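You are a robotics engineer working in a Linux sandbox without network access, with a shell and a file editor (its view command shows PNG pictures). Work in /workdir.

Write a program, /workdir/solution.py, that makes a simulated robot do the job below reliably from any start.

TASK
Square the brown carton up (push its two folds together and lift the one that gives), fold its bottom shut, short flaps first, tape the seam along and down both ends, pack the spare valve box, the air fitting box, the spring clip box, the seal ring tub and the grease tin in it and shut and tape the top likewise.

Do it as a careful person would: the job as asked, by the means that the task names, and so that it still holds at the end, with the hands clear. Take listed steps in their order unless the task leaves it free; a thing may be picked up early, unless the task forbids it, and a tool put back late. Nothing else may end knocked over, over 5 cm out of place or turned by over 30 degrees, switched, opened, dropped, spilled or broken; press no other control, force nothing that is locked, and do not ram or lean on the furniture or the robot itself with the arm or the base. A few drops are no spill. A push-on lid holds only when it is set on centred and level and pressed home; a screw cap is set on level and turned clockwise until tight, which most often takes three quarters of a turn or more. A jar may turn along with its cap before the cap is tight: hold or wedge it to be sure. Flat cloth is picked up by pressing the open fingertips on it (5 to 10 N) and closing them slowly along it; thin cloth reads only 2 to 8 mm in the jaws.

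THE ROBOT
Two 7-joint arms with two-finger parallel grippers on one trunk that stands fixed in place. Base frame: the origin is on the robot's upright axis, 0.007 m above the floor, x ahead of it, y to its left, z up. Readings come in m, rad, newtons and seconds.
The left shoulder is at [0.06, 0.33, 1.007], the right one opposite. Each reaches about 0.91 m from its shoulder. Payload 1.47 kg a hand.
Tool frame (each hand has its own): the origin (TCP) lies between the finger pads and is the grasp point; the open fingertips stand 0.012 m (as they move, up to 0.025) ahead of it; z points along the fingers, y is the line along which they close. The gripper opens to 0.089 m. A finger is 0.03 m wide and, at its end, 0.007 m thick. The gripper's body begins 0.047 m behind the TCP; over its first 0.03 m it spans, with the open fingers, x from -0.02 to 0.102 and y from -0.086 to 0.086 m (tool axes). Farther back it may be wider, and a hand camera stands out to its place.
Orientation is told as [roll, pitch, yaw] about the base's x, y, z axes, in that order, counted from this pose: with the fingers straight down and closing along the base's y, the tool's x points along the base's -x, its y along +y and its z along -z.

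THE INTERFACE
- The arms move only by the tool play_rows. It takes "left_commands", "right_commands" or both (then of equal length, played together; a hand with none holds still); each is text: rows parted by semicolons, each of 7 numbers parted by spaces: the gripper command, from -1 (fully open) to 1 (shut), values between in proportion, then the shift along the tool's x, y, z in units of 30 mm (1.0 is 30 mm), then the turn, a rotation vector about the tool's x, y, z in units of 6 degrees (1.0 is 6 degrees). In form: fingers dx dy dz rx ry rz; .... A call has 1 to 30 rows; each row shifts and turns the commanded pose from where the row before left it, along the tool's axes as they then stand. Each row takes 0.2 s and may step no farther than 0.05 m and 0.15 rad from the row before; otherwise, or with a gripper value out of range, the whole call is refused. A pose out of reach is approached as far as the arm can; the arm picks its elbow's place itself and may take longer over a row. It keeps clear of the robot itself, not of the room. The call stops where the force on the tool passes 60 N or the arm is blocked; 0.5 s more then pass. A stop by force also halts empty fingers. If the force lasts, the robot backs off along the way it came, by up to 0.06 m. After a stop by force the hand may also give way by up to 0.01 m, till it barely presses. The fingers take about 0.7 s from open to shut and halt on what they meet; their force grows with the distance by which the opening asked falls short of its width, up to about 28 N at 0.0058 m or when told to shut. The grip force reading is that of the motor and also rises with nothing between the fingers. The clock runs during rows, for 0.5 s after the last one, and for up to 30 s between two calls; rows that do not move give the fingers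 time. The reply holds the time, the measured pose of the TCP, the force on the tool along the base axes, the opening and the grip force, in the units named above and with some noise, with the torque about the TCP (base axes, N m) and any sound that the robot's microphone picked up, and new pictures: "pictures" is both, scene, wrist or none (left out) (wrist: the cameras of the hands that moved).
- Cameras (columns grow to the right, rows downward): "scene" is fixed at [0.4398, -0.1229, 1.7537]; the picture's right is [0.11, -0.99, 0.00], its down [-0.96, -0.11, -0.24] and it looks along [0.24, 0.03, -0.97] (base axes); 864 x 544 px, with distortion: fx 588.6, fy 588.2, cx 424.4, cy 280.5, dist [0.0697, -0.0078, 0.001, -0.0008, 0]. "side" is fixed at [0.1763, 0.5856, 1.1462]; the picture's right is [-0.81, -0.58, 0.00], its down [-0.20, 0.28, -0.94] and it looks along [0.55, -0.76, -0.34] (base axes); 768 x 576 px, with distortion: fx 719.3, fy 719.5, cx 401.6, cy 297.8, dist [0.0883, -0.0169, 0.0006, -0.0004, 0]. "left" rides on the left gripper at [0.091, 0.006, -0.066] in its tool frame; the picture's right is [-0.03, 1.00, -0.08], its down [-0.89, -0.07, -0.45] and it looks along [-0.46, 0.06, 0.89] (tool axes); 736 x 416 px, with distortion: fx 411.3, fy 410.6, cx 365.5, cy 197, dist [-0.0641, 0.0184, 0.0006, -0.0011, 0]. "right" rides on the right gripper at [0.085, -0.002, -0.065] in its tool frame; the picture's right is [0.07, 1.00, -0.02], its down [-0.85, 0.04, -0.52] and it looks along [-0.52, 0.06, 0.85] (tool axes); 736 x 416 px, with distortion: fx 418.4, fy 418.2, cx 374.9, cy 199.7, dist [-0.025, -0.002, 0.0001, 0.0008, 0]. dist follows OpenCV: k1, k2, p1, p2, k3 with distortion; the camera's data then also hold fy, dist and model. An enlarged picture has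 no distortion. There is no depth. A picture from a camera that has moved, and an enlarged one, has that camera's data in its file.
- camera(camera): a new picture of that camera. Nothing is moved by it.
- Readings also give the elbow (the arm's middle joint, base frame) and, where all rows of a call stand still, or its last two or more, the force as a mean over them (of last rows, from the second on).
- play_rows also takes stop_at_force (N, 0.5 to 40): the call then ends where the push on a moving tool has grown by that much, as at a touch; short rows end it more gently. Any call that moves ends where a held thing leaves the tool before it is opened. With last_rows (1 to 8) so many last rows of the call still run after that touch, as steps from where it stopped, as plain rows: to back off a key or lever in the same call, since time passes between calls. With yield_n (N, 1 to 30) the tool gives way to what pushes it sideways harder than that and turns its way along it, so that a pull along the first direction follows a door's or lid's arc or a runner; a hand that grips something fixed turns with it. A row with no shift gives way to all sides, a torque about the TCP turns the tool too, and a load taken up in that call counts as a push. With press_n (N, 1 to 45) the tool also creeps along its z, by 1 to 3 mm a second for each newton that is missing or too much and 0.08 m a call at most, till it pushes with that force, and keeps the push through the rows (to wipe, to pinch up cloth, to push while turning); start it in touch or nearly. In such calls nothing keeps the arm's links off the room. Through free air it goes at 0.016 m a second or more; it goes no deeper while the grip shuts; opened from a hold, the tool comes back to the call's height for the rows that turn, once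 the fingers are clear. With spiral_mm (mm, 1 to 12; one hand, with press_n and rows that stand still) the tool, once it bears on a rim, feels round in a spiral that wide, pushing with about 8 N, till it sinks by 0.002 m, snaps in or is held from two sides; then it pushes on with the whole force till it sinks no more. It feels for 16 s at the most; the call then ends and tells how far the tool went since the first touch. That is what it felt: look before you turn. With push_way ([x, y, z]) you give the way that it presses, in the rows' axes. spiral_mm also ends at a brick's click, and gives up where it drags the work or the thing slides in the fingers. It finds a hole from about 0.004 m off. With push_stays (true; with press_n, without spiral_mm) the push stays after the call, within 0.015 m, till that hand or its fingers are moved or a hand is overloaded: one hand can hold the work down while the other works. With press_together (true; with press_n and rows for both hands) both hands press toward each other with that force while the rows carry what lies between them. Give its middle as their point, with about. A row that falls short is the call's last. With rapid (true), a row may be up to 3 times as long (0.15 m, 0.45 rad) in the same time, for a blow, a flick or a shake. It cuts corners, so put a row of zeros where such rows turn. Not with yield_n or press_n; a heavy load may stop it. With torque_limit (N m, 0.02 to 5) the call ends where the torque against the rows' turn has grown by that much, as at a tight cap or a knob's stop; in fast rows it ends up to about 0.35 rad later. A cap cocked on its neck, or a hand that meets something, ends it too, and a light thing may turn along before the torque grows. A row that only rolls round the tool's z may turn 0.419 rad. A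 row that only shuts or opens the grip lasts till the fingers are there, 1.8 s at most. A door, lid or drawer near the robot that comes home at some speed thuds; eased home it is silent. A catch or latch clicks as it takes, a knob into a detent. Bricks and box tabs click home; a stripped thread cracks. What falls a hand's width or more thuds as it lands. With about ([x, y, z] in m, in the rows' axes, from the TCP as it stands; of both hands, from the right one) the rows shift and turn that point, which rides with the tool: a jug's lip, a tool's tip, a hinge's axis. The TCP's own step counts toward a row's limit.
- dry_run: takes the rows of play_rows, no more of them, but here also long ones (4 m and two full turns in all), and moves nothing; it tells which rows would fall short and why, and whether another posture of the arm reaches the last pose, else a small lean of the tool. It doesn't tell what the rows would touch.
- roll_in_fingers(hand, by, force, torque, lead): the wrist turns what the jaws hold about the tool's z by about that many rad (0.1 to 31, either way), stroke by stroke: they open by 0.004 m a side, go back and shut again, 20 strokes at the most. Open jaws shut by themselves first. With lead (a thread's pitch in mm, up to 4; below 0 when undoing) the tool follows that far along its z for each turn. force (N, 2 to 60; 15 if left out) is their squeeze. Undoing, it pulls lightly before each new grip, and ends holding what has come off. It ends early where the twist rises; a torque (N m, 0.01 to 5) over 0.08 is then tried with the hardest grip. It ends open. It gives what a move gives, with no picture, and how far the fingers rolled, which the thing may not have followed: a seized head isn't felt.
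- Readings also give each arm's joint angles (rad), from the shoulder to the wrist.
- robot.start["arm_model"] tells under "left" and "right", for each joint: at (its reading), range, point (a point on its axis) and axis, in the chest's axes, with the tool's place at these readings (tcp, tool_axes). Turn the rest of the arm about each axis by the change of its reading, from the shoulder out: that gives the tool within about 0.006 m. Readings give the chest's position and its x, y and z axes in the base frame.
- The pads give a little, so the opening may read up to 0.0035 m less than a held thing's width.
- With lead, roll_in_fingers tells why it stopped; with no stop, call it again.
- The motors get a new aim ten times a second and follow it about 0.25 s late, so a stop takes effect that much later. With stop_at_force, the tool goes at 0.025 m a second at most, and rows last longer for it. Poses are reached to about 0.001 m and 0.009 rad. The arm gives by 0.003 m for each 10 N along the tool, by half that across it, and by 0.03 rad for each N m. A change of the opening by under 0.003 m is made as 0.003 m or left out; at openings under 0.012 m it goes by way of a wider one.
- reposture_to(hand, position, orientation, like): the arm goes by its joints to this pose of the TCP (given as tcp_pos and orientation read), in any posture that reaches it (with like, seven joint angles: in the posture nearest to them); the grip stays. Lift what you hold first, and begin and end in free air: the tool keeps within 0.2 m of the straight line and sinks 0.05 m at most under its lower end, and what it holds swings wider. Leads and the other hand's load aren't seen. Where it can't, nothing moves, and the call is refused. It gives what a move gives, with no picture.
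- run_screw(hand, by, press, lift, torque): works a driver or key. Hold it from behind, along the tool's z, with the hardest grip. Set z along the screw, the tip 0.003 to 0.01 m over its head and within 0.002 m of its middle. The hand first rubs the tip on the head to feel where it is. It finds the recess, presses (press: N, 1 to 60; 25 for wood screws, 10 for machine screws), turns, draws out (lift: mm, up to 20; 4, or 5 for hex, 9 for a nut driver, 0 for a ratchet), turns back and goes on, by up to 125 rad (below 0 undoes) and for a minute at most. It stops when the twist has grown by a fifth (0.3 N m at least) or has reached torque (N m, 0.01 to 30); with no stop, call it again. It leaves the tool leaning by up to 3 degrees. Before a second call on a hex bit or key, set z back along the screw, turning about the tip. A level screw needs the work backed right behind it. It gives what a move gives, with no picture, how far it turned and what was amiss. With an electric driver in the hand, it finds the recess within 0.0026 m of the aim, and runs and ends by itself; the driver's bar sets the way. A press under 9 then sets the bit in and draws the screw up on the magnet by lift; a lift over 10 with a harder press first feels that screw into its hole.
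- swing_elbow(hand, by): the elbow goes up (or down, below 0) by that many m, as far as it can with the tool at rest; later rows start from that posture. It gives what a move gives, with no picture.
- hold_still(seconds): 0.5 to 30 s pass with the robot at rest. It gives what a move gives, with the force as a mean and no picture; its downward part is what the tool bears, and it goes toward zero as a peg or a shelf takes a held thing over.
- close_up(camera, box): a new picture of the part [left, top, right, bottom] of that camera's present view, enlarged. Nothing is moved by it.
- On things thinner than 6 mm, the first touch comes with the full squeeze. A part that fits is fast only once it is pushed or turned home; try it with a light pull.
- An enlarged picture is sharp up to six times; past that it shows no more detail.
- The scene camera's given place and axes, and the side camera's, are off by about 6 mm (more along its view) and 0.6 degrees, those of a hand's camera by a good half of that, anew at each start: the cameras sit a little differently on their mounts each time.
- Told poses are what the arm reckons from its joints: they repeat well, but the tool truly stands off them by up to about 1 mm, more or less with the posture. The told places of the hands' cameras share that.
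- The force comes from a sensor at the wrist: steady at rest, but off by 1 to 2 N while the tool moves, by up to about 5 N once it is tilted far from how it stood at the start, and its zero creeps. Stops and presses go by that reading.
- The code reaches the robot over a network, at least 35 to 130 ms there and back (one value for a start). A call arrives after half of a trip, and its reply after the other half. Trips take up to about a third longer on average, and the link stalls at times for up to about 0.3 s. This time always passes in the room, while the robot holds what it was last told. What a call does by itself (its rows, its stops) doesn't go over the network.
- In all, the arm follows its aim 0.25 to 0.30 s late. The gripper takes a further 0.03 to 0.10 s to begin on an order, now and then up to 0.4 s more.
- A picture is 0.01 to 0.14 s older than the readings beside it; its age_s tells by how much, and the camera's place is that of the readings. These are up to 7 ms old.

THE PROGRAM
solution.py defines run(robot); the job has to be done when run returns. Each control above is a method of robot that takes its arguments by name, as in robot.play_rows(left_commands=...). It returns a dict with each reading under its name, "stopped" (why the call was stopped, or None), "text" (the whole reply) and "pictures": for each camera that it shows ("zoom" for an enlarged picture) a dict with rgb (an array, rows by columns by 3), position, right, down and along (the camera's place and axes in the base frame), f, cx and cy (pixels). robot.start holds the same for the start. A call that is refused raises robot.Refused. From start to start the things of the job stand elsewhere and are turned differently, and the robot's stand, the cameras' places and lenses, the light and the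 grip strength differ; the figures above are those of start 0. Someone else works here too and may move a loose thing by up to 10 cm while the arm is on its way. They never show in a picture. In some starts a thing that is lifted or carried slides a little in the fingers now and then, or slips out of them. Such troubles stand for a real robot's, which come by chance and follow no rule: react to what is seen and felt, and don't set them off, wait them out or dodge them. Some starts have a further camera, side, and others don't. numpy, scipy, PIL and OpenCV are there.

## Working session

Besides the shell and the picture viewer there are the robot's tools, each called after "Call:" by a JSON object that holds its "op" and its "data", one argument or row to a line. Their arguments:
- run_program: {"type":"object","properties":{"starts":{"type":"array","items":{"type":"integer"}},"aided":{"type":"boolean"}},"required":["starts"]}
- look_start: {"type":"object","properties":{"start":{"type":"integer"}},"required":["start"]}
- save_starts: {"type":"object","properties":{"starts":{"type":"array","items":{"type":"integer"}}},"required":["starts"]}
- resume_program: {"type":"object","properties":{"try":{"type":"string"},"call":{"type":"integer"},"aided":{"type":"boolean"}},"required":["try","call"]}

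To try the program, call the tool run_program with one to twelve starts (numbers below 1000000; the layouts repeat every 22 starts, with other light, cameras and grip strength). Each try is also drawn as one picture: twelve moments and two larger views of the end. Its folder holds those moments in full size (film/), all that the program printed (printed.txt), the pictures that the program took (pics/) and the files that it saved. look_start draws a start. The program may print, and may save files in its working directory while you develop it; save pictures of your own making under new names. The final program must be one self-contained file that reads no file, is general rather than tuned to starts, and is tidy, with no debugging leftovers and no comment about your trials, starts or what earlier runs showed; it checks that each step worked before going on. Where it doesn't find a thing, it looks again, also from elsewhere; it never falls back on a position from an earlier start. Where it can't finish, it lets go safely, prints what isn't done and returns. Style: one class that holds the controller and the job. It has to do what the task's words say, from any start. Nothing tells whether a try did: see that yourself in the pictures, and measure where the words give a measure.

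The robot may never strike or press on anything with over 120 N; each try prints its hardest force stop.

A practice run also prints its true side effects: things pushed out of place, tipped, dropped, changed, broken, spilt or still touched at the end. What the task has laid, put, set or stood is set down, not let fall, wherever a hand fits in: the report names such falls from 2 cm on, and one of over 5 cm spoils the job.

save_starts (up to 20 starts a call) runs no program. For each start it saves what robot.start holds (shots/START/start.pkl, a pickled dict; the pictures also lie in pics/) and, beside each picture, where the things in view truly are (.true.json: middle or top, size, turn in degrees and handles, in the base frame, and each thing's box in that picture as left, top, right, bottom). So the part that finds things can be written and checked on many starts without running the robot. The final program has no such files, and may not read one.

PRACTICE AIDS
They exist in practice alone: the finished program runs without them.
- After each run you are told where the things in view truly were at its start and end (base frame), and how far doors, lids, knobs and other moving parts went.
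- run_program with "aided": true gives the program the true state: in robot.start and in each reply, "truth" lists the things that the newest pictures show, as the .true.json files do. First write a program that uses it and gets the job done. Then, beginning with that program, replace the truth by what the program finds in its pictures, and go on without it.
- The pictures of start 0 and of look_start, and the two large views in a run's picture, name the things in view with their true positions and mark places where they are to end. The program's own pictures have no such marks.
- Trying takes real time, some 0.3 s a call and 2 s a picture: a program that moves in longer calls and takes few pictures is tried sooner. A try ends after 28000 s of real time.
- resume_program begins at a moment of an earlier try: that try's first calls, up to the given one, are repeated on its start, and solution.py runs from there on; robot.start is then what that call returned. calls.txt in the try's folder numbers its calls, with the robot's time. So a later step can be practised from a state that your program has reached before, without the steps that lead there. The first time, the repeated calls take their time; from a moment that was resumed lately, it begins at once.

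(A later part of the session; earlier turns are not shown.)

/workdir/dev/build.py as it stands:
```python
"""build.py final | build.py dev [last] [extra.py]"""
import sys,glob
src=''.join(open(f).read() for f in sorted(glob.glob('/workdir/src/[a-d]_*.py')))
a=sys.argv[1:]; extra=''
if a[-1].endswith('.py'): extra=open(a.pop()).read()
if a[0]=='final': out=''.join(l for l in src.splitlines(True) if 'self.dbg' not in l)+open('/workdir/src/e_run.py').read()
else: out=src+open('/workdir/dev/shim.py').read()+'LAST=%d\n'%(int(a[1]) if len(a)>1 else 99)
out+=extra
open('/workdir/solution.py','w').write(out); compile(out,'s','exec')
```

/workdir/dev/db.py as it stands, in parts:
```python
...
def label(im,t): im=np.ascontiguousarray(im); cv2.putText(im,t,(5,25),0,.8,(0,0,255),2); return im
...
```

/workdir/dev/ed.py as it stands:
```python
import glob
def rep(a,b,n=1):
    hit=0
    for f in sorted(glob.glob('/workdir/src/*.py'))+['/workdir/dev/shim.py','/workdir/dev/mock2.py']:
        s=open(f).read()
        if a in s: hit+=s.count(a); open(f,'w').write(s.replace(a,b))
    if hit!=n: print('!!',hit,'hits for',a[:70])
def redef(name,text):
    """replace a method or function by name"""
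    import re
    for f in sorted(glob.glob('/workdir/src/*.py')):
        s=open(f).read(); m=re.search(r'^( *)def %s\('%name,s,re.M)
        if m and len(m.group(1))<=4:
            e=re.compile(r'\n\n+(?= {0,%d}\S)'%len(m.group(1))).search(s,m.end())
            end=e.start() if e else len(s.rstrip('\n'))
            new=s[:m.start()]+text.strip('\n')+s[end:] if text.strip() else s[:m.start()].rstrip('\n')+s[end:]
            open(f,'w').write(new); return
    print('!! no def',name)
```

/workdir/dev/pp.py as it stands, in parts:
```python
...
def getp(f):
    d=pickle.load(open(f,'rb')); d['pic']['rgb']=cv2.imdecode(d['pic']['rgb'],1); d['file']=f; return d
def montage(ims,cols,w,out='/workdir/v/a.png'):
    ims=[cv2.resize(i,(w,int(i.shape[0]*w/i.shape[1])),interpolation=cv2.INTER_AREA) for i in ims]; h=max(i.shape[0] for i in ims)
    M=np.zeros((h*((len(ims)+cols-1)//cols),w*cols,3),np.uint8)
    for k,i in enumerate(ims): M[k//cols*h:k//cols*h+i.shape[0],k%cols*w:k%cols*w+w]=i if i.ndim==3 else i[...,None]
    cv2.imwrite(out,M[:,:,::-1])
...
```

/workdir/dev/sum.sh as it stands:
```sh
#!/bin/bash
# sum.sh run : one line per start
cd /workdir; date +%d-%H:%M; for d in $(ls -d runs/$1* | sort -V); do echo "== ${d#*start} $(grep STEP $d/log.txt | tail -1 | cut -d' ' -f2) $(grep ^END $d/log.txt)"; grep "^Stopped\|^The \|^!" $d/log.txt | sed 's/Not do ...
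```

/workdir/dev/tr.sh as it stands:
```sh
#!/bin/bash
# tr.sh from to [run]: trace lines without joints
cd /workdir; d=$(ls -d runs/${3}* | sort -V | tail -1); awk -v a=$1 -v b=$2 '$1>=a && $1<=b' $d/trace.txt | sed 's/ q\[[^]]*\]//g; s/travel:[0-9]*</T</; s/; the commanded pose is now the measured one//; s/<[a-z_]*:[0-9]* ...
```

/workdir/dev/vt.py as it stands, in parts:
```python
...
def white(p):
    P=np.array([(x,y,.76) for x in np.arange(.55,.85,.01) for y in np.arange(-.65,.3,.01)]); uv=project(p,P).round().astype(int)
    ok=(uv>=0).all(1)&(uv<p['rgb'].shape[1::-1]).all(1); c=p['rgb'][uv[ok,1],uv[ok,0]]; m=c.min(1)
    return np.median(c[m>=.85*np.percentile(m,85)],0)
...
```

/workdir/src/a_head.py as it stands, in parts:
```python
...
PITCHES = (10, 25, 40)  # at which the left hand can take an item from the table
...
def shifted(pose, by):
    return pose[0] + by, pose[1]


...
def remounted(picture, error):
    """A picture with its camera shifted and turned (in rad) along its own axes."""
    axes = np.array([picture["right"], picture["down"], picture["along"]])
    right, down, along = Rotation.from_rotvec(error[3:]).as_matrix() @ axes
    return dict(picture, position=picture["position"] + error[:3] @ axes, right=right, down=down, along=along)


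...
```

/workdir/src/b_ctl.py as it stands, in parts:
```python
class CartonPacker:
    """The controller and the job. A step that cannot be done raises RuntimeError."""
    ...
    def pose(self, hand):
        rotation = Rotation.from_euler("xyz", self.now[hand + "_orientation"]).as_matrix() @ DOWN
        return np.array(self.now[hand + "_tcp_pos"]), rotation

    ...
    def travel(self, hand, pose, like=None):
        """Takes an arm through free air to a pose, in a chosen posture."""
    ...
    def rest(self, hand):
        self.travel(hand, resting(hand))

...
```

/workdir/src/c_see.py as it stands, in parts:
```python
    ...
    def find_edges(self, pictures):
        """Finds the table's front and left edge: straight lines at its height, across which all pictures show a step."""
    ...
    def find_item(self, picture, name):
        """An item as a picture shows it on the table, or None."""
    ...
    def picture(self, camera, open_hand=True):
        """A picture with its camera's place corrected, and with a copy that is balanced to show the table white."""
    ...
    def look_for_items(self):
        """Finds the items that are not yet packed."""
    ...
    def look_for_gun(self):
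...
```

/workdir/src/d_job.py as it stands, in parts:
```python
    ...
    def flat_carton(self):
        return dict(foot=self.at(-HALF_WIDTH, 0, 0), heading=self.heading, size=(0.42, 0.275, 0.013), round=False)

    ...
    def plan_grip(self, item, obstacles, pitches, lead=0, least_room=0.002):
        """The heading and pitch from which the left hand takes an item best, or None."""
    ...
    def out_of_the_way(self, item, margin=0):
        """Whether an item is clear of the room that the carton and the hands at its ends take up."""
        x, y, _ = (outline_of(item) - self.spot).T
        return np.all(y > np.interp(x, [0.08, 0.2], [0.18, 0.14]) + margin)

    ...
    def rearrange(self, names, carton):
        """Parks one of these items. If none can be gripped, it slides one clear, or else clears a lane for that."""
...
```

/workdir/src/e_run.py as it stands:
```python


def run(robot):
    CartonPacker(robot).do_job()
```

Call:
{"op": "run_program", "data": {
  "starts": [110,112,115,118],
  "aided": true
}}

```text
start 110: the program ran to its end; ended at 871 s after 473 calls; force stops 0; side effects: none; picture: runs/048_start110/film.png
truly, at the start (base frame, m): brown carton middle [0.663, -0.14, 0.755], turned -93.0 degrees; spare valve box middle [0.867, 0.066, 0.772], turned 9.0 degrees; brown carton inside top [0.618, -0.138, 0.841], turned -93.0 degrees; air fitting box middle [0.684, 0.23, 0.77], turned -161.0 degrees; spring clip box middle [0.73, 0.094, 0.768], turned 33.0 degrees; seal ring tub middle [0.617, 0.053, 0.773], turned -44.0 degrees; grease tin middle [0.535, 0.214, 0.769], turned -116.0 degrees; brown carton back bottom flap middle [0.56, -0.305, 0.764], turned to 0.0 degrees (shut 90.0, open 0.0); brown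 carton front bottom flap middle [0.569, -0.135, 0.755], turned to 0.0 degrees (shut 90.0, open 0.0); brown carton left bottom flap middle [0.575, -0.1, 0.761], turned to 0.0 degrees (shut 90.0, open 0.0); brown carton right bottom flap middle [0.562, -0.34, 0.758], turned to -0.0 degrees (shut 90.0, open 0.0); brown carton back wall middle [0.654, -0.31, 0.764], turned to 178.0 degrees (shut 90.0, open 0.0); brown carton left wall middle [0.664, -0.105, 0.761], turned to 2.0 degrees (shut 90.0, open 0.0); brown carton right wall middle [0.652, -0.345, 0.758], turned to 2.0 degrees (shut 90.0, open 0.0); brown carton back top flap middle [0.747, -0.315, 0.764], turned to 0.0 degrees (shut 90.0, open 0.0); brown carton front top flap middle [0.756, -0.145, 0.755], turned to 0.0 degrees (shut 90.0, open 0.0)
truly, at the end (base frame, m): brown carton middle [0.662, -0.023, 0.805], turned -30.0 degrees; spare valve box middle [0.538, -0.123, 0.779], turned -30.0 degrees; brown carton inside top [0.619, -0.098, 0.761], turned -30.0 degrees; air fitting box middle [0.69, -0.101, 0.777], turned -177.0 degrees; spring clip box middle [0.652, -0.174, 0.775], turned -7.0 degrees; seal ring tub middle [0.613, -0.084, 0.777], turned 52.0 degrees; grease tin middle [0.561, -0.046, 0.776], turned -165.0 degrees
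truly, parts that move: brown carton back bottom flap turns from 90 (shut) to 0 (open) degrees: 0 at the start, 0 to 90.3 on the way, 90 at the end; brown carton front bottom flap turns from 90 (shut) to 0 (open) degrees: 0 at the start, -1.5 to 90.3 on the way, 90 at the end; brown carton left bottom flap turns from 90 (shut) to 0 (open) degrees: 0 at the start, 0 to 100 on the way, 89.7 at the end; brown carton right bottom flap turns from 90 (shut) to 0 (open) degrees: -0 at the start, -0 to 95.6 on the way, 89.7 at the end; brown carton back wall turns from 90 (shut) to 0 (open) degrees: 178 at the start, 45.3 to 178 on the way, 90.7 at the end; brown carton left wall turns from 90 (shut) to 0 (open) degrees: 2 at the start, 2 to 102.6 on the way, 89.3 at the end; brown carton right wall turns from 90 (shut) to 0 (open) degrees: 2 at the start, 2 to 134.7 on the way, 89.3 at the end; brown carton back top flap turns from 90 (shut) to 0 (open) degrees: 0 at the start, -0.1 to 90.3 on the way, 90.2 at the end

start 112: the program ran to its end; ended at 973 s after 563 calls; force stops 0; side effects: none; picture: runs/048_start112/film.png
truly, at the start (base frame, m): brown carton middle [0.66, -0.237, 0.765], turned -94.0 degrees; spare valve box middle [0.551, 0.01, 0.783], turned -131.0 degrees; brown carton inside top [0.615, -0.234, 0.852], turned -94.0 degrees; air fitting box middle [0.663, -0.015, 0.781], turned -88.0 degrees; spring clip box middle [0.615, 0.2, 0.779], turned 6.0 degrees; seal ring tub middle [0.836, -0.066, 0.783], turned -170.0 degrees; grease tin middle [0.792, 0.031, 0.78], turned 94.0 degrees; brown carton front bottom flap middle [0.566, -0.23, 0.765], turned to -0.0 degrees (shut 90.0, open 0.0); brown carton left bottom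 flap middle [0.573, -0.196, 0.772], turned to 0.0 degrees (shut 90.0, open 0.0); brown carton back bottom flap middle [0.555, -0.4, 0.775], turned to 0.0 degrees (shut 90.0, open 0.0); brown carton right bottom flap middle [0.556, -0.435, 0.768], turned to -0.0 degrees (shut 90.0, open 0.0); brown carton left wall middle [0.662, -0.202, 0.772], turned to 2.0 degrees (shut 90.0, open 0.0); brown carton back wall middle [0.648, -0.406, 0.775], turned to 178.0 degrees (shut 90.0, open 0.0); brown carton right wall middle [0.646, -0.442, 0.768], turned to 2.0 degrees (shut 90.0, open 0.0)
truly, at the end (base frame, m): brown carton middle [0.66, -0.237, 0.765], turned -94.0 degrees; spare valve box middle [0.73, 0.275, 0.783], turned 176.0 degrees; brown carton inside top [0.615, -0.234, 0.852], turned -94.0 degrees; air fitting box middle [0.774, 0.184, 0.781], turned -11.0 degrees; spring clip box middle [0.615, 0.2, 0.779], turned 6.0 degrees; seal ring tub middle [0.836, -0.066, 0.783], turned -170.0 degrees; grease tin middle [0.656, 0.349, 0.78], turned 118.0 degrees
truly, parts that move: brown carton front bottom flap turns from 90 (shut) to 0 (open) degrees: -0 at the start, -0 to -0 on the way, -0 at the end; brown carton left bottom flap turns from 90 (shut) to 0 (open) degrees: 0 at the start, 0 to 0 on the way, 0 at the end; brown carton back bottom flap turns from 90 (shut) to 0 (open) degrees: 0 at the start, 0 to 0 on the way, 0 at the end; brown carton right bottom flap turns from 90 (shut) to 0 (open) degrees: -0 at the start, -0 to -0 on the way, -0 at the end; brown carton left wall turns from 90 (shut) to 0 (open) degrees: 2 at the start, 2 to 2 on the way, 2 at the end; brown carton back wall turns from 90 (shut) to 0 (open) degrees: 178 at the start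, 178 to 178 on the way, 178 at the end; brown carton right wall turns from 90 (shut) to 0 (open) degrees: 2 at the start, 2 to 2 on the way, 2 at the end; brown carton right top flap turns from 90 (shut) to 0 (open) degrees: -0 at the start, -0 to -0 on the way, -0 at the end

start 115: the program ran to its end; ended at 826 s after 446 calls; force stops 0; side effects: none; picture: runs/048_start115/film.png
truly, at the start (base frame, m): brown carton middle [0.663, -0.175, 0.756], turned -91.0 degrees; spare valve box middle [0.772, 0.034, 0.773], turned -79.0 degrees; brown carton inside top [0.619, -0.174, 0.842], turned -91.0 degrees; air fitting box middle [0.633, 0.183, 0.771], turned 152.0 degrees; spring clip box middle [0.743, 0.247, 0.769], turned 14.0 degrees; seal ring tub middle [0.865, 0.065, 0.774], turned -72.0 degrees; grease tin middle [0.669, 0.041, 0.771], turned 139.0 degrees; brown carton back bottom flap middle [0.565, -0.343, 0.765], turned to 0.0 degrees (shut 90.0, open 0.0); brown carton front bottom flap middle [0.569, -0.173, 0.756], turned to 0.0 degrees (shut 90.0, open 0.0); brown carton left bottom flap middle [0.574, -0.138, 0.762], turned to 0.0 degrees (shut 90.0, open 0.0); brown carton right bottom flap middle [0.568, -0.378, 0.759], turned to -0.0 degrees (shut 90.0, open 0.0); brown carton back wall middle [0.659, -0.345, 0.765], turned to 178.0 degrees (shut 90.0, open 0.0); brown carton left wall middle [0.664, -0.14, 0.762], turned to 2.0 degrees (shut 90.0, open 0.0); brown carton right wall middle [0.658, -0.38, 0.759], turned to 2.0 degrees (shut 90.0, open 0.0)
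truly, at the end (base frame, m): brown carton middle [0.732, 0.026, 0.806], turned -30.0 degrees; spare valve box middle [0.612, -0.077, 0.78], turned -30.0 degrees; brown carton inside top [0.688, -0.049, 0.762], turned -30.0 degrees; air fitting box middle [0.764, -0.056, 0.778], turned -176.0 degrees; spring clip box middle [0.723, -0.127, 0.776], turned -9.0 degrees; seal ring tub middle [0.685, -0.037, 0.778], turned -38.0 degrees; grease tin middle [0.634, -0.002, 0.778], turned 102.0 degrees
truly, parts that move: brown carton back bottom flap turns from 90 (shut) to 0 (open) degrees: 0 at the start, 0 to 90.3 on the way, 90 at the end; brown carton front bottom flap turns from 90 (shut) to 0 (open) degrees: 0 at the start, -0.2 to 90.3 on the way, 90 at the end; brown carton left bottom flap turns from 90 (shut) to 0 (open) degrees: 0 at the start, 0 to 99.6 on the way, 89.7 at the end; brown carton right bottom flap turns from 90 (shut) to 0 (open) degrees: -0 at the start, -0 to 96.7 on the way, 89.7 at the end; brown carton back wall turns from 90 (shut) to 0 (open) degrees: 178 at the start, 45.2 to 178 on the way, 90.9 at the end; brown carton left wall turns from 90 (shut) to 0 (open) degrees: 2 at the start, 2 to 109.9 on the way, 89.1 at the end; brown carton right wall turns from 90 (shut) to 0 (open) degrees: 2 at the start, 2 to 134.8 on the way, 89.1 at the end; brown carton right top flap turns from 90 (shut) to 0 (open) degrees: -0 at the start, -0 to 95.8 on the way, 90 at the end

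start 118: the program ran to its end; ended at 890 s after 469 calls; force stops 0; side effects: none; picture: runs/048_start118/film.png
truly, at the start (base frame, m): brown carton middle [0.677, -0.167, 0.768], turned -82.0 degrees; spare valve box middle [0.66, 0.074, 0.787], turned -39.0 degrees; brown carton inside top [0.633, -0.174, 0.855], turned -82.0 degrees; air fitting box middle [0.767, 0.262, 0.785], turned 75.0 degrees; spring clip box middle [0.629, 0.217, 0.783], turned 43.0 degrees; seal ring tub middle [0.82, 0.101, 0.786], turned 9.0 degrees; grease tin middle [0.565, -0.004, 0.783], turned -80.0 degrees; brown carton back bottom flap middle [0.61, -0.349, 0.778], turned to 0.0 degrees (shut 90.0, open 0.0); brown carton front bottom flap middle [0.585, -0.181, 0.768], turned to 0.0 degrees (shut 90.0, open 0.0); brown carton left bottom flap middle [0.583, -0.146, 0.775], turned to 0.0 degrees (shut 90.0, open 0.0); brown carton right bottom flap middle [0.619, -0.383, 0.771], turned to -0.0 degrees (shut 90.0, open 0.0); brown carton back wall middle [0.702, -0.335, 0.778], turned to 178.0 degrees (shut 90.0, open 0.0); brown carton left wall middle [0.672, -0.132, 0.775], turned to 2.0 degrees (shut 90.0, open 0.0); brown carton right wall middle [0.708, -0.37, 0.771], turned to 2.0 degrees (shut 90.0, open 0.0); brown carton back top flap middle [0.795, -0.321, 0.778], turned to 0.0 degrees (shut 90.0, open 0.0); brown carton front top flap middle [0.77, -0.153, 0.768], turned to 0.0 degrees (shut 90.0, open 0.0)
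truly, at the end (base frame, m): brown carton middle [0.675, 0.0, 0.819], turned -30.0 degrees; spare valve box middle [0.552, -0.099, 0.794], turned -30.0 degrees; brown carton inside top [0.631, -0.075, 0.774], turned -30.0 degrees; air fitting box middle [0.702, -0.078, 0.792], turned 4.0 degrees; spring clip box middle [0.661, -0.154, 0.79], turned -17.0 degrees; seal ring tub middle [0.625, -0.063, 0.791], turned 41.0 degrees; grease tin middle [0.574, -0.022, 0.79], turned -97.0 degrees
truly, parts that move: brown carton back bottom flap turns from 90 (shut) to 0 (open) degrees: 0 at the start, -1.4 to 90.3 on the way, 90 at the end; brown carton front bottom flap turns from 90 (shut) to 0 (open) degrees: 0 at the start, -1.4 to 90.3 on the way, 90 at the end; brown carton left bottom flap turns from 90 (shut) to 0 (open) degrees: 0 at the start, -0.2 to 101.7 on the way, 89.7 at the end; brown carton right bottom flap turns from 90 (shut) to 0 (open) degrees: -0 at the start, -0 to 97.7 on the way, 89.7 at the end; brown carton back wall turns from 90 (shut) to 0 (open) degrees: 178 at the start, 45 to 178 on the way, 90.6 at the end; brown carton left wall turns from 90 (shut) to 0 (open) degrees: 2 at the start, 2 to 101.1 on the way, 89.4 at the end; brown carton right wall turns from 90 (shut) to 0 (open) degrees: 2 at the start, 2 to 135 on the way, 89.4 at the end; brown carton back top flap turns from 90 (shut) to 0 (open) degrees: 0 at the start, 0 to 90.3 on the way, 90.2 at the end
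```

```bash
cd /workdir && dev/sum.sh 048; cat runs/048_start110/log.txt | cut -c1-150; head -20 runs/048_start112/log.txt
```

```text
04-16:28
== 110 9 END 473 t 871
! 53 an item was not felt between the fingers grip:999<pick:982<put_aside:952
== 112 1 
! 151 the items could not be put aside make_room:922
! 233 the items could not be put aside make_room:922
! 315 the items could not be put aside make_room:922
! 397 the items could not be put aside make_room:922
! 479 the items could not be put aside make_room:922
! 561 the items could not be put aside make_room:922
Stopped: the items could not be put aside. 
== 115 9 END 446 t 826
== 118 9 END 469 t 890
STEP 0 get_bearings call 0 t 0
  37 sleeve -1.2 [662 -138] 86.6 share 0.82 {}
  47 gun ('[739 -550]', -21, 1)
  47 table 0.7532 [ 0.6157 -0.0956  0.7532] [(2, 0.48), (-88, -0.465)]
STEP 1 make_room call 47 t 71
! 53 an item was not felt between the fingers grip:999<pick:982<put_aside:952
  60 no seal ring tub
STEP 2 stand_bottom_up call 108 t 165
  111 sleeve -0.1 [661 -140] 86.7 share 0.91 {}
  128 sleeve 31.3 [616 -94] 89.8 share 0.78 {'back wall': 147.5}
  145 sleeve 92.7 [617 -94] 89.7 share 0.75 {'back wall': 87.8, 'right wall': 92.2}
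  158 carton 0.6 moved [-1.1 1.2] -0.9 share 0.84 err [-0.3 0.5] 0.1
  168 carton -6.3 moved [8.1 -5.1] 0.0 share 0.87 err [7.9 -4.8] 0.0
STEP 3 fold_shut call 168 t 305
STEP 4 tape_seam call 185 t 346
  188 carton -0.6 moved [0.5 -1.1] -2.5 share 0.80 err [0.3 0.2] -0.4
  190 gun ('[740 -550]', -21, 1)
  192 gun ('[743 -550]', -21, 1)
  196 inhand [1.5 -0.9 2.6 2.2]
  200 inhand [1.6 -0.3 3.8 10.9]
  240 carton -0.7 moved [0.8 -0.7] 0.5 share 0.94 err [0.2 -0.5] 0.0
  240 tape True [0.22 0.31 0.39 0.43 0.44 0.47 0.45 0.45 0.40 0.34 0.29 0.18]
  244 tape True [0.83 0.80 0.79]
  247 tape True [0.25 0.19 0.17]
STEP 5 stand_upright call 247 t 452
  257 carton -0.6 moved [0.4 0.1] -0.3 share 0.94 err [-0.8 -1.6] -0.3
  276 carton 0.9 moved [-0.7 0.3] -0.9 share 0.87 err [0.0 -1.3] 0.1
  286 carton 0.7 moved [-0.4 0.4] -0.4 share 0.86 err [0.3 -0.3] -0.4
STEP 6 pack call 286 t 539
  384 carton 0.7 moved [1.8 -1.2] -0.2 share 0.86 err [0.1 -0.4] -0.6
STEP 7 fold_shut call 384 t 714
STEP 8 tape_seam call 401 t 757
  404 carton 0.9 moved [0.5 -0.2] -0.3 share 0.82 err [0.7 0.3] 0.0
  406 gun ('[738 -551]', -22, 1)
  408 gun ('[741 -551]', -22, 1)
  412 inhand [0.7 -0.9 3.1 2.4]
  416 inhand [0.1 -0.2 4.6 9.9]
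  465 carton 0.6 moved [0.5 -1.9] 0.5 share 0.94 err [-0.9 -0.6] -0.5
  465 tape True [0.26 0.34 0.39 0.42 0.46 0.44 0.39 0.38 0.31 0.32 0.28 0.18]
  469 tape True [0.77 0.74 0.71]
  472 tape True [0.18 0.15 0.23]
STEP 9 tidy_gun call 472 t 871
  473 gun ('[739 -553]', -22, 1)
END 473 t 871
STEP 0 get_bearings call 0 t 0
  39 sleeve 0.9 [660 -239] 85.9 share 0.93 {}
  49 gun ('[671 -639]', -36, 1)
  49 table 0.7637 [ 0.615  -0.0966  0.7637] [(-5, 0.48), (-95, -0.463)]
STEP 1 make_room call 49 t 77
  83 no seal ring tub
  89 no seal ring tub
  93 no seal ring tub
  97 no seal ring tub
  101 no seal ring tub
  105 no seal ring tub
  109 no seal ring tub
  113 no seal ring tub
  117 no seal ring tub
  121 no seal ring tub
  125 no seal ring tub
  129 no seal ring tub
  133 no seal ring tub
  137 no seal ring tub
  141 no seal ring tub
```

View /workdir/runs/048_start110/film.png

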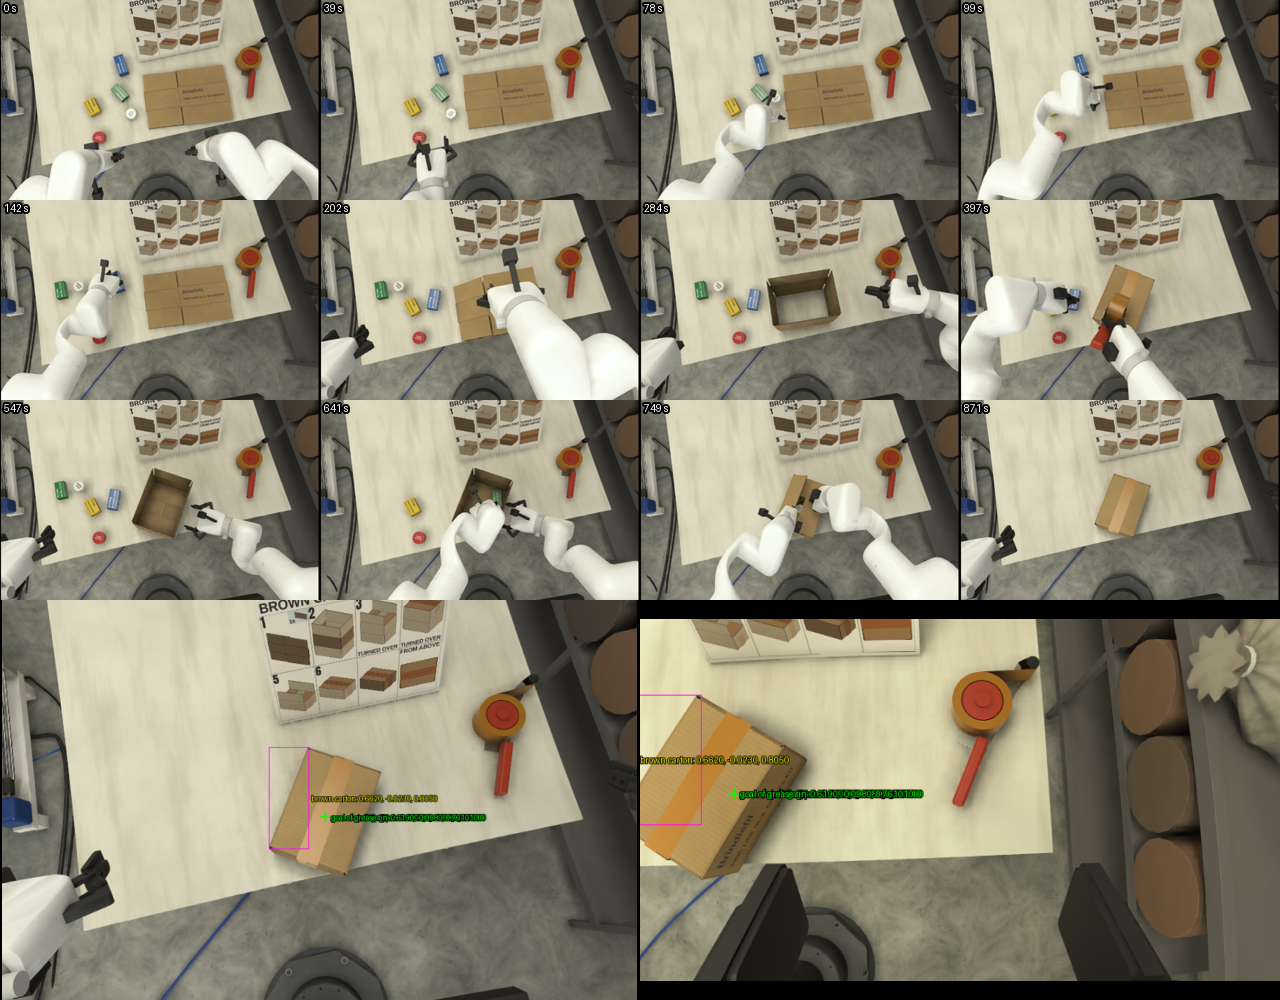

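```bash
cd /workdir && cat dev/vt.py dev/pp.py dev/db.py | head -80; dev/tr.sh 47 62 048_start110
```

```text
"""offline harness for the vision"""
import sys,json,time; sys.path.insert(0,'/workdir/dev')
from db import *
G_=src(); globals().update({k:v for k,v in G_.items() if not k.startswith('__')})
np.set_printoptions(precision=2,suppress=True,linewidth=220)
J=lambda v,k=1:'['+' '.join('%.*f'%(k,x) for x in v)+']'
def white(p):
    P=np.array([(x,y,.76) for x in np.arange(.55,.85,.01) for y in np.arange(-.65,.3,.01)]); uv=project(p,P).round().astype(int)
    ok=(uv>=0).all(1)&(uv<p['rgb'].shape[1::-1]).all(1); c=p['rgb'][uv[ok,1],uv[ok,0]]; m=c.min(1)
    return np.median(c[m>=.85*np.percentile(m,85)],0)
WH={};TAB={}
def get(f):
    d=getp(f); r=f.split('/')[-2]+'/'; k=(r,d['cam'])
    if k not in WH: WH[k]=white(getp(q('',d['cam'],[r])[0])['pic'])
    d['pic']['balanced']=cv2.GaussianBlur((d['pic']['rgb']/WH[k]).astype(np.float32),(0,0),.8)
    d['T']={t['name']:t for t in d['truth'] or []}
    if r not in TAB: TAB[r]=pickle.load(open('/workdir/runs/'+r+'s01.pkl','rb'))[1]
    s=CartonPacker.__new__(CartonPacker); s.__dict__.update(d['state']); s.table=TAB[r]['table']; s.edges=TAB[r]['edges']; s.spot=TAB[r]['spot']; d['s']=s
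    return d
def draw(p,P,c=(0,255,255),im=None):
    im=p['rgb'].copy() if im is None else im
    u=project(p,P); h=u[cv2.convexHull(u.astype(np.float32),returnPoints=False)[:,0]]
    cv2.polylines(im,[(h*16).astype(np.int32)],True,c,1,cv2.LINE_AA,4); return im
def dots(im,u,c=(255,0,255)):
    u=np.round(u).astype(int); ok=(u>=0).all(1)&(u<im.shape[1::-1]).all(1); im[u[ok,1],u[ok,0]]=c; return im
MOUNTS=pickle.load(open('/workdir/v/mounts.pkl','rb'))
_get=get
def get(f):
    d=_get(f); r=f.split('/')[-2]; m=TAB[r+'/'].get('mounts',{}).get(d['cam'],np.zeros(6))
    if not m.any(): m=MOUNTS.get((r[9:],d['cam']),m)
    d['cal']=m.any(); d['pic']=remounted(d['pic'],m); return d
"""pp.py run cols width call... : montage of the pictures of these calls"""
import sys,pickle,glob,cv2,numpy as np
def getp(f):
    d=pickle.load(open(f,'rb')); d['pic']['rgb']=cv2.imdecode(d['pic']['rgb'],1); d['file']=f; return d
def montage(ims,cols,w,out='/workdir/v/a.png'):
    ims=[cv2.resize(i,(w,int(i.shape[0]*w/i.shape[1])),interpolation=cv2.INTER_AREA) for i in ims]; h=max(i.shape[0] for i in ims)
    M=np.zeros((h*((len(ims)+cols-1)//cols),w*cols,3),np.uint8)
    for k,i in enumerate(ims): M[k//cols*h:k//cols*h+i.shape[0],k%cols*w:k%cols*w+w]=i if i.ndim==3 else i[...,None]
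    cv2.imwrite(out,M[:,:,::-1])
if __name__=='__main__':
    fs=[f for d in sorted(glob.glob('/workdir/runs/%s*'%sys.argv[1])) for f in sorted(glob.glob(d+'/p[0-9]*.pkl'))]; ims=[]
    for f in fs:
        if any((a.isdigit() and int(a)==int(f[-8:-4])) or (not a.isdigit() and a in pickle.load(open(f,'rb'))['where']) for a in sys.argv[4:]):
            im=getp(f)['pic']['rgb']; cv2.putText(im,f.split('/')[-2][9:]+':'+f[-8:-4],(5,25),0,.8,(0,0,255),2); ims.append(im)
    montage(ims,int(sys.argv[2]),int(sys.argv[3]))
"""pictures of runs: q(where, cam, runs)"""
import sys,os; sys.path.insert(0,'/workdir/dev')
from pp import *
def index():
    f='/workdir/v/index.pkl'; ix=pickle.load(open(f,'rb')) if os.path.exists(f) else {}
    new=[g for g in glob.glob('/workdir/runs/*/p[0-9]*.pkl') if g not in ix]
    for g in new:
        d=pickle.load(open(g,'rb')); ix[g]=(d['cam'],d['where'])
    if new: pickle.dump(ix,open(f,'wb'))
    return ix
IX=index()
def q(where,cam=None,runs=('043','046')):
    import re
    return [g for g in sorted(IX) if re.search(where,IX[g][1]) and cam in (None,IX[g][0]) and any(('/'+r) in g for r in runs)]
def tag(f): return f.split('/')[-2][1:3]+'_'+f.split('/')[-2][9:]+':'+str(int(f[-8:-4]))
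def label(im,t): im=np.ascontiguousarray(im); cv2.putText(im,t,(5,25),0,.8,(0,0,255),2); return im
def src():
    g={}; exec(compile(''.join(open(f).read() for f in sorted(glob.glob('/workdir/src/[a-d]_*.py'))),'src','exec'),g); return g
47 71 look_for_gun:765<get_bearings:804 right
48 74 T l p[603 61 901] F[0.1 1.1 0.3] o88.9/0 
49 74 look_closely:727 left
50 76 pick:979 l p[615 56 829] F[0.3 0.1 0.2] o64.0/0 
51 78 pick:980 l p[615 56 796] F[-0.1 0.1 0.3] o64.0/0 
52 79 fingers:472 l p[615 56 797] F[0.2 0.1 0.2] o38.1/0 
53 80 fingers:472 l p[615 56 797] F[0.1 0.1 -0.1] o52.2/0 
54 80  scene
55 80  side
56 83 let_go:1548 l p[615 56 1077] F[0.2 0.0 -0.2] o52.2/0 
57 85 T l p[520 240 1270] F[0.1 0.1 0.1] o52.2/0 
58 87 T l p[604 60 901] F[-0.1 0.7 0.3] o52.2/0 
59 89 fingers:472 l p[604 62 900] F[0.2 -0.2 0.3] o88.9/0 
60 89 look_closely:727 left
61 92 T l p[521 240 1270] F[0.3 0.2 0.2] o88.9/0 
62 92 look_for_items:716 left
```

```bash
cd /workdir && cat >> dev/vt.py <<'EOF'
_get2=get
def get(f):
    if int(f.split('/')[-2][:3])<48: return _get2(f)
    d=getp(f); s=CartonPacker.__new__(CartonPacker); s.__dict__.update(d['state']); d['s']=s; c=d['cam']
    d['pic']['balanced']=cv2.GaussianBlur((d['pic']['rgb']/(s.whites[c] if c in s.whites else white(d['pic']))).astype(np.float32),(0,0),.8)
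    d['pic']=remounted(d['pic'],s.mounts.get(c,np.zeros(6))); d['T']={t['name']:t for t in d['truth'] or []}; d['cal']=True; return d
def G(run,start,call): return get('/workdir/runs/%03d_start%d/p%04d.pkl'%(run,start,call))
EOF
cat > /tmp/t.py <<'EOF'
import sys; sys.path.insert(0,'/workdir/dev')
from vt import *
ims=[]
for a in ((48,110,46),(48,110,49),(48,110,54),(48,110,60),(48,110,62),(48,112,83)):
    d=G(*a); s=d['s']; it=s.find_item(d['pic'],'seal ring tub'); print(a,it and (it['foot'],it['share']),s.dbg,d['T'].get('seal ring tub',{}).get('centre'))
    ims.append(label(d['pic']['rgb'],str(a)))
montage(ims,3,480)
EOF
python3 /tmp/t.py; dev/tr.sh 80 92 048_start112
```

```text
(48, 110, 46) (array([0.62, 0.05, 0.75]), np.float64(0.9317798200054803)) 0.099999994 [0.617, 0.053, 0.773]
(48, 110, 49) (array([0.62, 0.05, 0.75]), np.float64(0.753463958503973)) 0.099999994 [0.617, 0.053, 0.773]
(48, 110, 54) None 0.06983244 [0.687, 0.021, 0.773]
(48, 110, 60) None 0.08483554 [0.687, 0.021, 0.773]
(48, 110, 62) (array([0.69, 0.02, 0.75]), np.float64(0.9599312700888604)) 0.099999994 [0.687, 0.021, 0.773]
(48, 112, 83) None 0.09580959 [0.836, -0.066, 0.783]
80 134 fingers:472 l p[651 349 799] F[-0.2 0.1 -0.4] o59.2/0 
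81 135 park:1012 l p[651 349 900] F[-0.1 -0.2 -0.7] o59.2/0 
82 138 T r p[749 -95 886] F[2.0 -2.5 -1.6] o88.7/0 
83 138 look_closely:727 right
84 141 T r p[521 -469 1269] F[1.6 -2.1 -1.7] o88.7/0 
85 144 T l p[520 239 1269] F[-0.2 -0.1 -0.4] o59.2/0 
86 146 fingers:472 l p[520 240 1270] F[0.0 0.0 -0.5] o88.7/0 
87 146 look_for_items:716 left
88 149 T r p[749 -94 886] F[1.8 -2.4 -2.0] o88.7/0 
89 149 look_closely:727 right
90 152 T r p[520 -470 1270] F[1.8 -2.0 -1.5] o88.7/0 
91 152 look_for_items:716 left
92 156 T r p[749 -95 888] F[1.9 -2.5 -1.9] o88.7/0 
```

View /workdir/v/a.png

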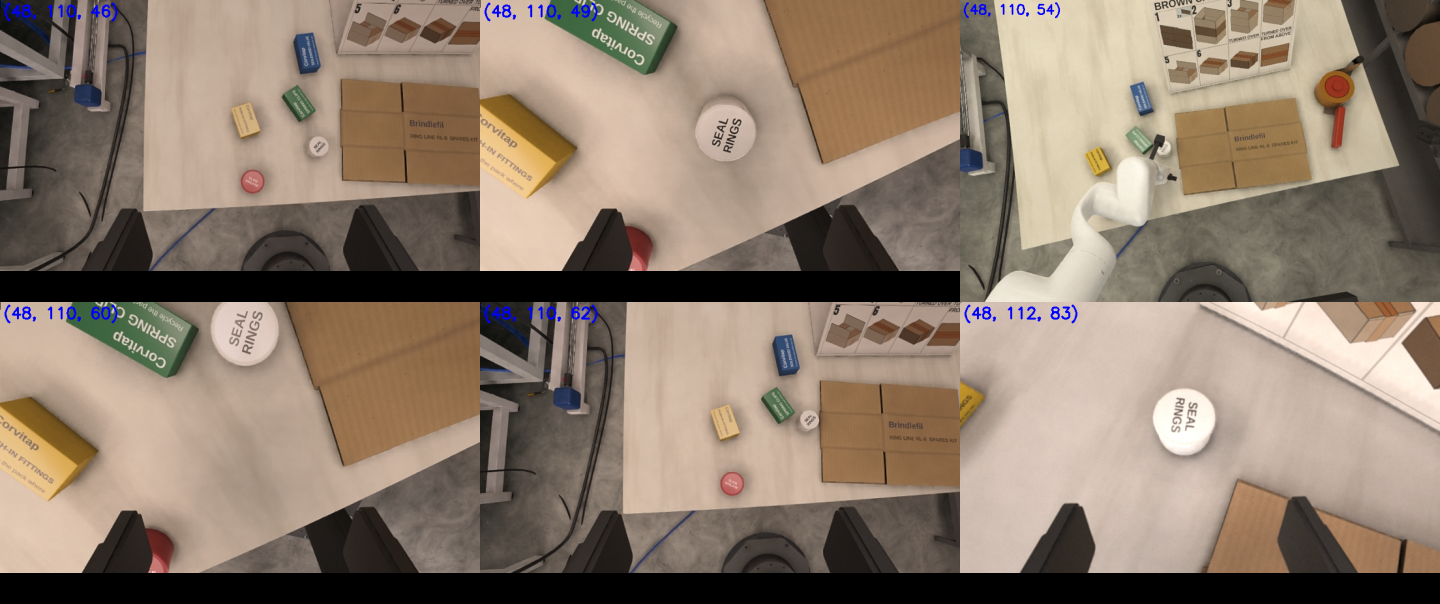

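```bash
cd /workdir && cat > /tmp/e1.py <<'EOF'
import sys; sys.path.insert(0,'dev')
from ed import rep,redef
rep('if share > 0.7 and abs(numbers[3] - 1) < 0.18:','if share > (0.7 if kind["colour"] else 0.5) and abs(numbers[3] - 1) < 0.18:')
redef('look_closely','''
    def look_closely(self, hand, name, pose):
        """Measures an item from just short of a pose, and stays there; returns False if it has been moved."""
        near, before = shifted(pose, 0.03 * Z - 0.075 * pose[1][:, 2]), self.items[name]["foot"]
        self.travel(hand, near)
        item = self.find_item(self.picture(hand), name)
        if item and np.linalg.norm(item["foot"] - before) < 0.015:
            self.items[name] = item
            return True
        self.rest(hand)
        self.look_for_items()
        if np.linalg.norm(self.items[name]["foot"] - before) > 0.005:
            return False
        self.travel(hand, near)
        return True
''')
rep('''        self.find_edges(pictures)
        self.look_for_items()
        self.look_for_gun()
''','''        self.find_edges(pictures)
        self.look_for_gun()
''')
rep('''        for _ in range(20):
            if not waiting():
                self.look_for_items()
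                if not waiting():
                    return
            self.rearrange(waiting(), self.flat_carton())
''','''        for _ in range(12):
            self.look_for_items()
            waiting = [name for name, item in self.items.items()
                       if not (self.out_of_the_way(item) and self.plan_grip(item, [], PITCHES))]
            if not waiting:
                return
            self.rearrange(waiting, self.flat_carton())
''')
rep('''        def waiting():
            return [name for name, item in self.items.items()
                    if not (self.out_of_the_way(item) and self.plan_grip(item, [], PITCHES))]

''','')
EOF
python3 /tmp/e1.py; python3 dev/build.py dev
```

```text
(no output)
```

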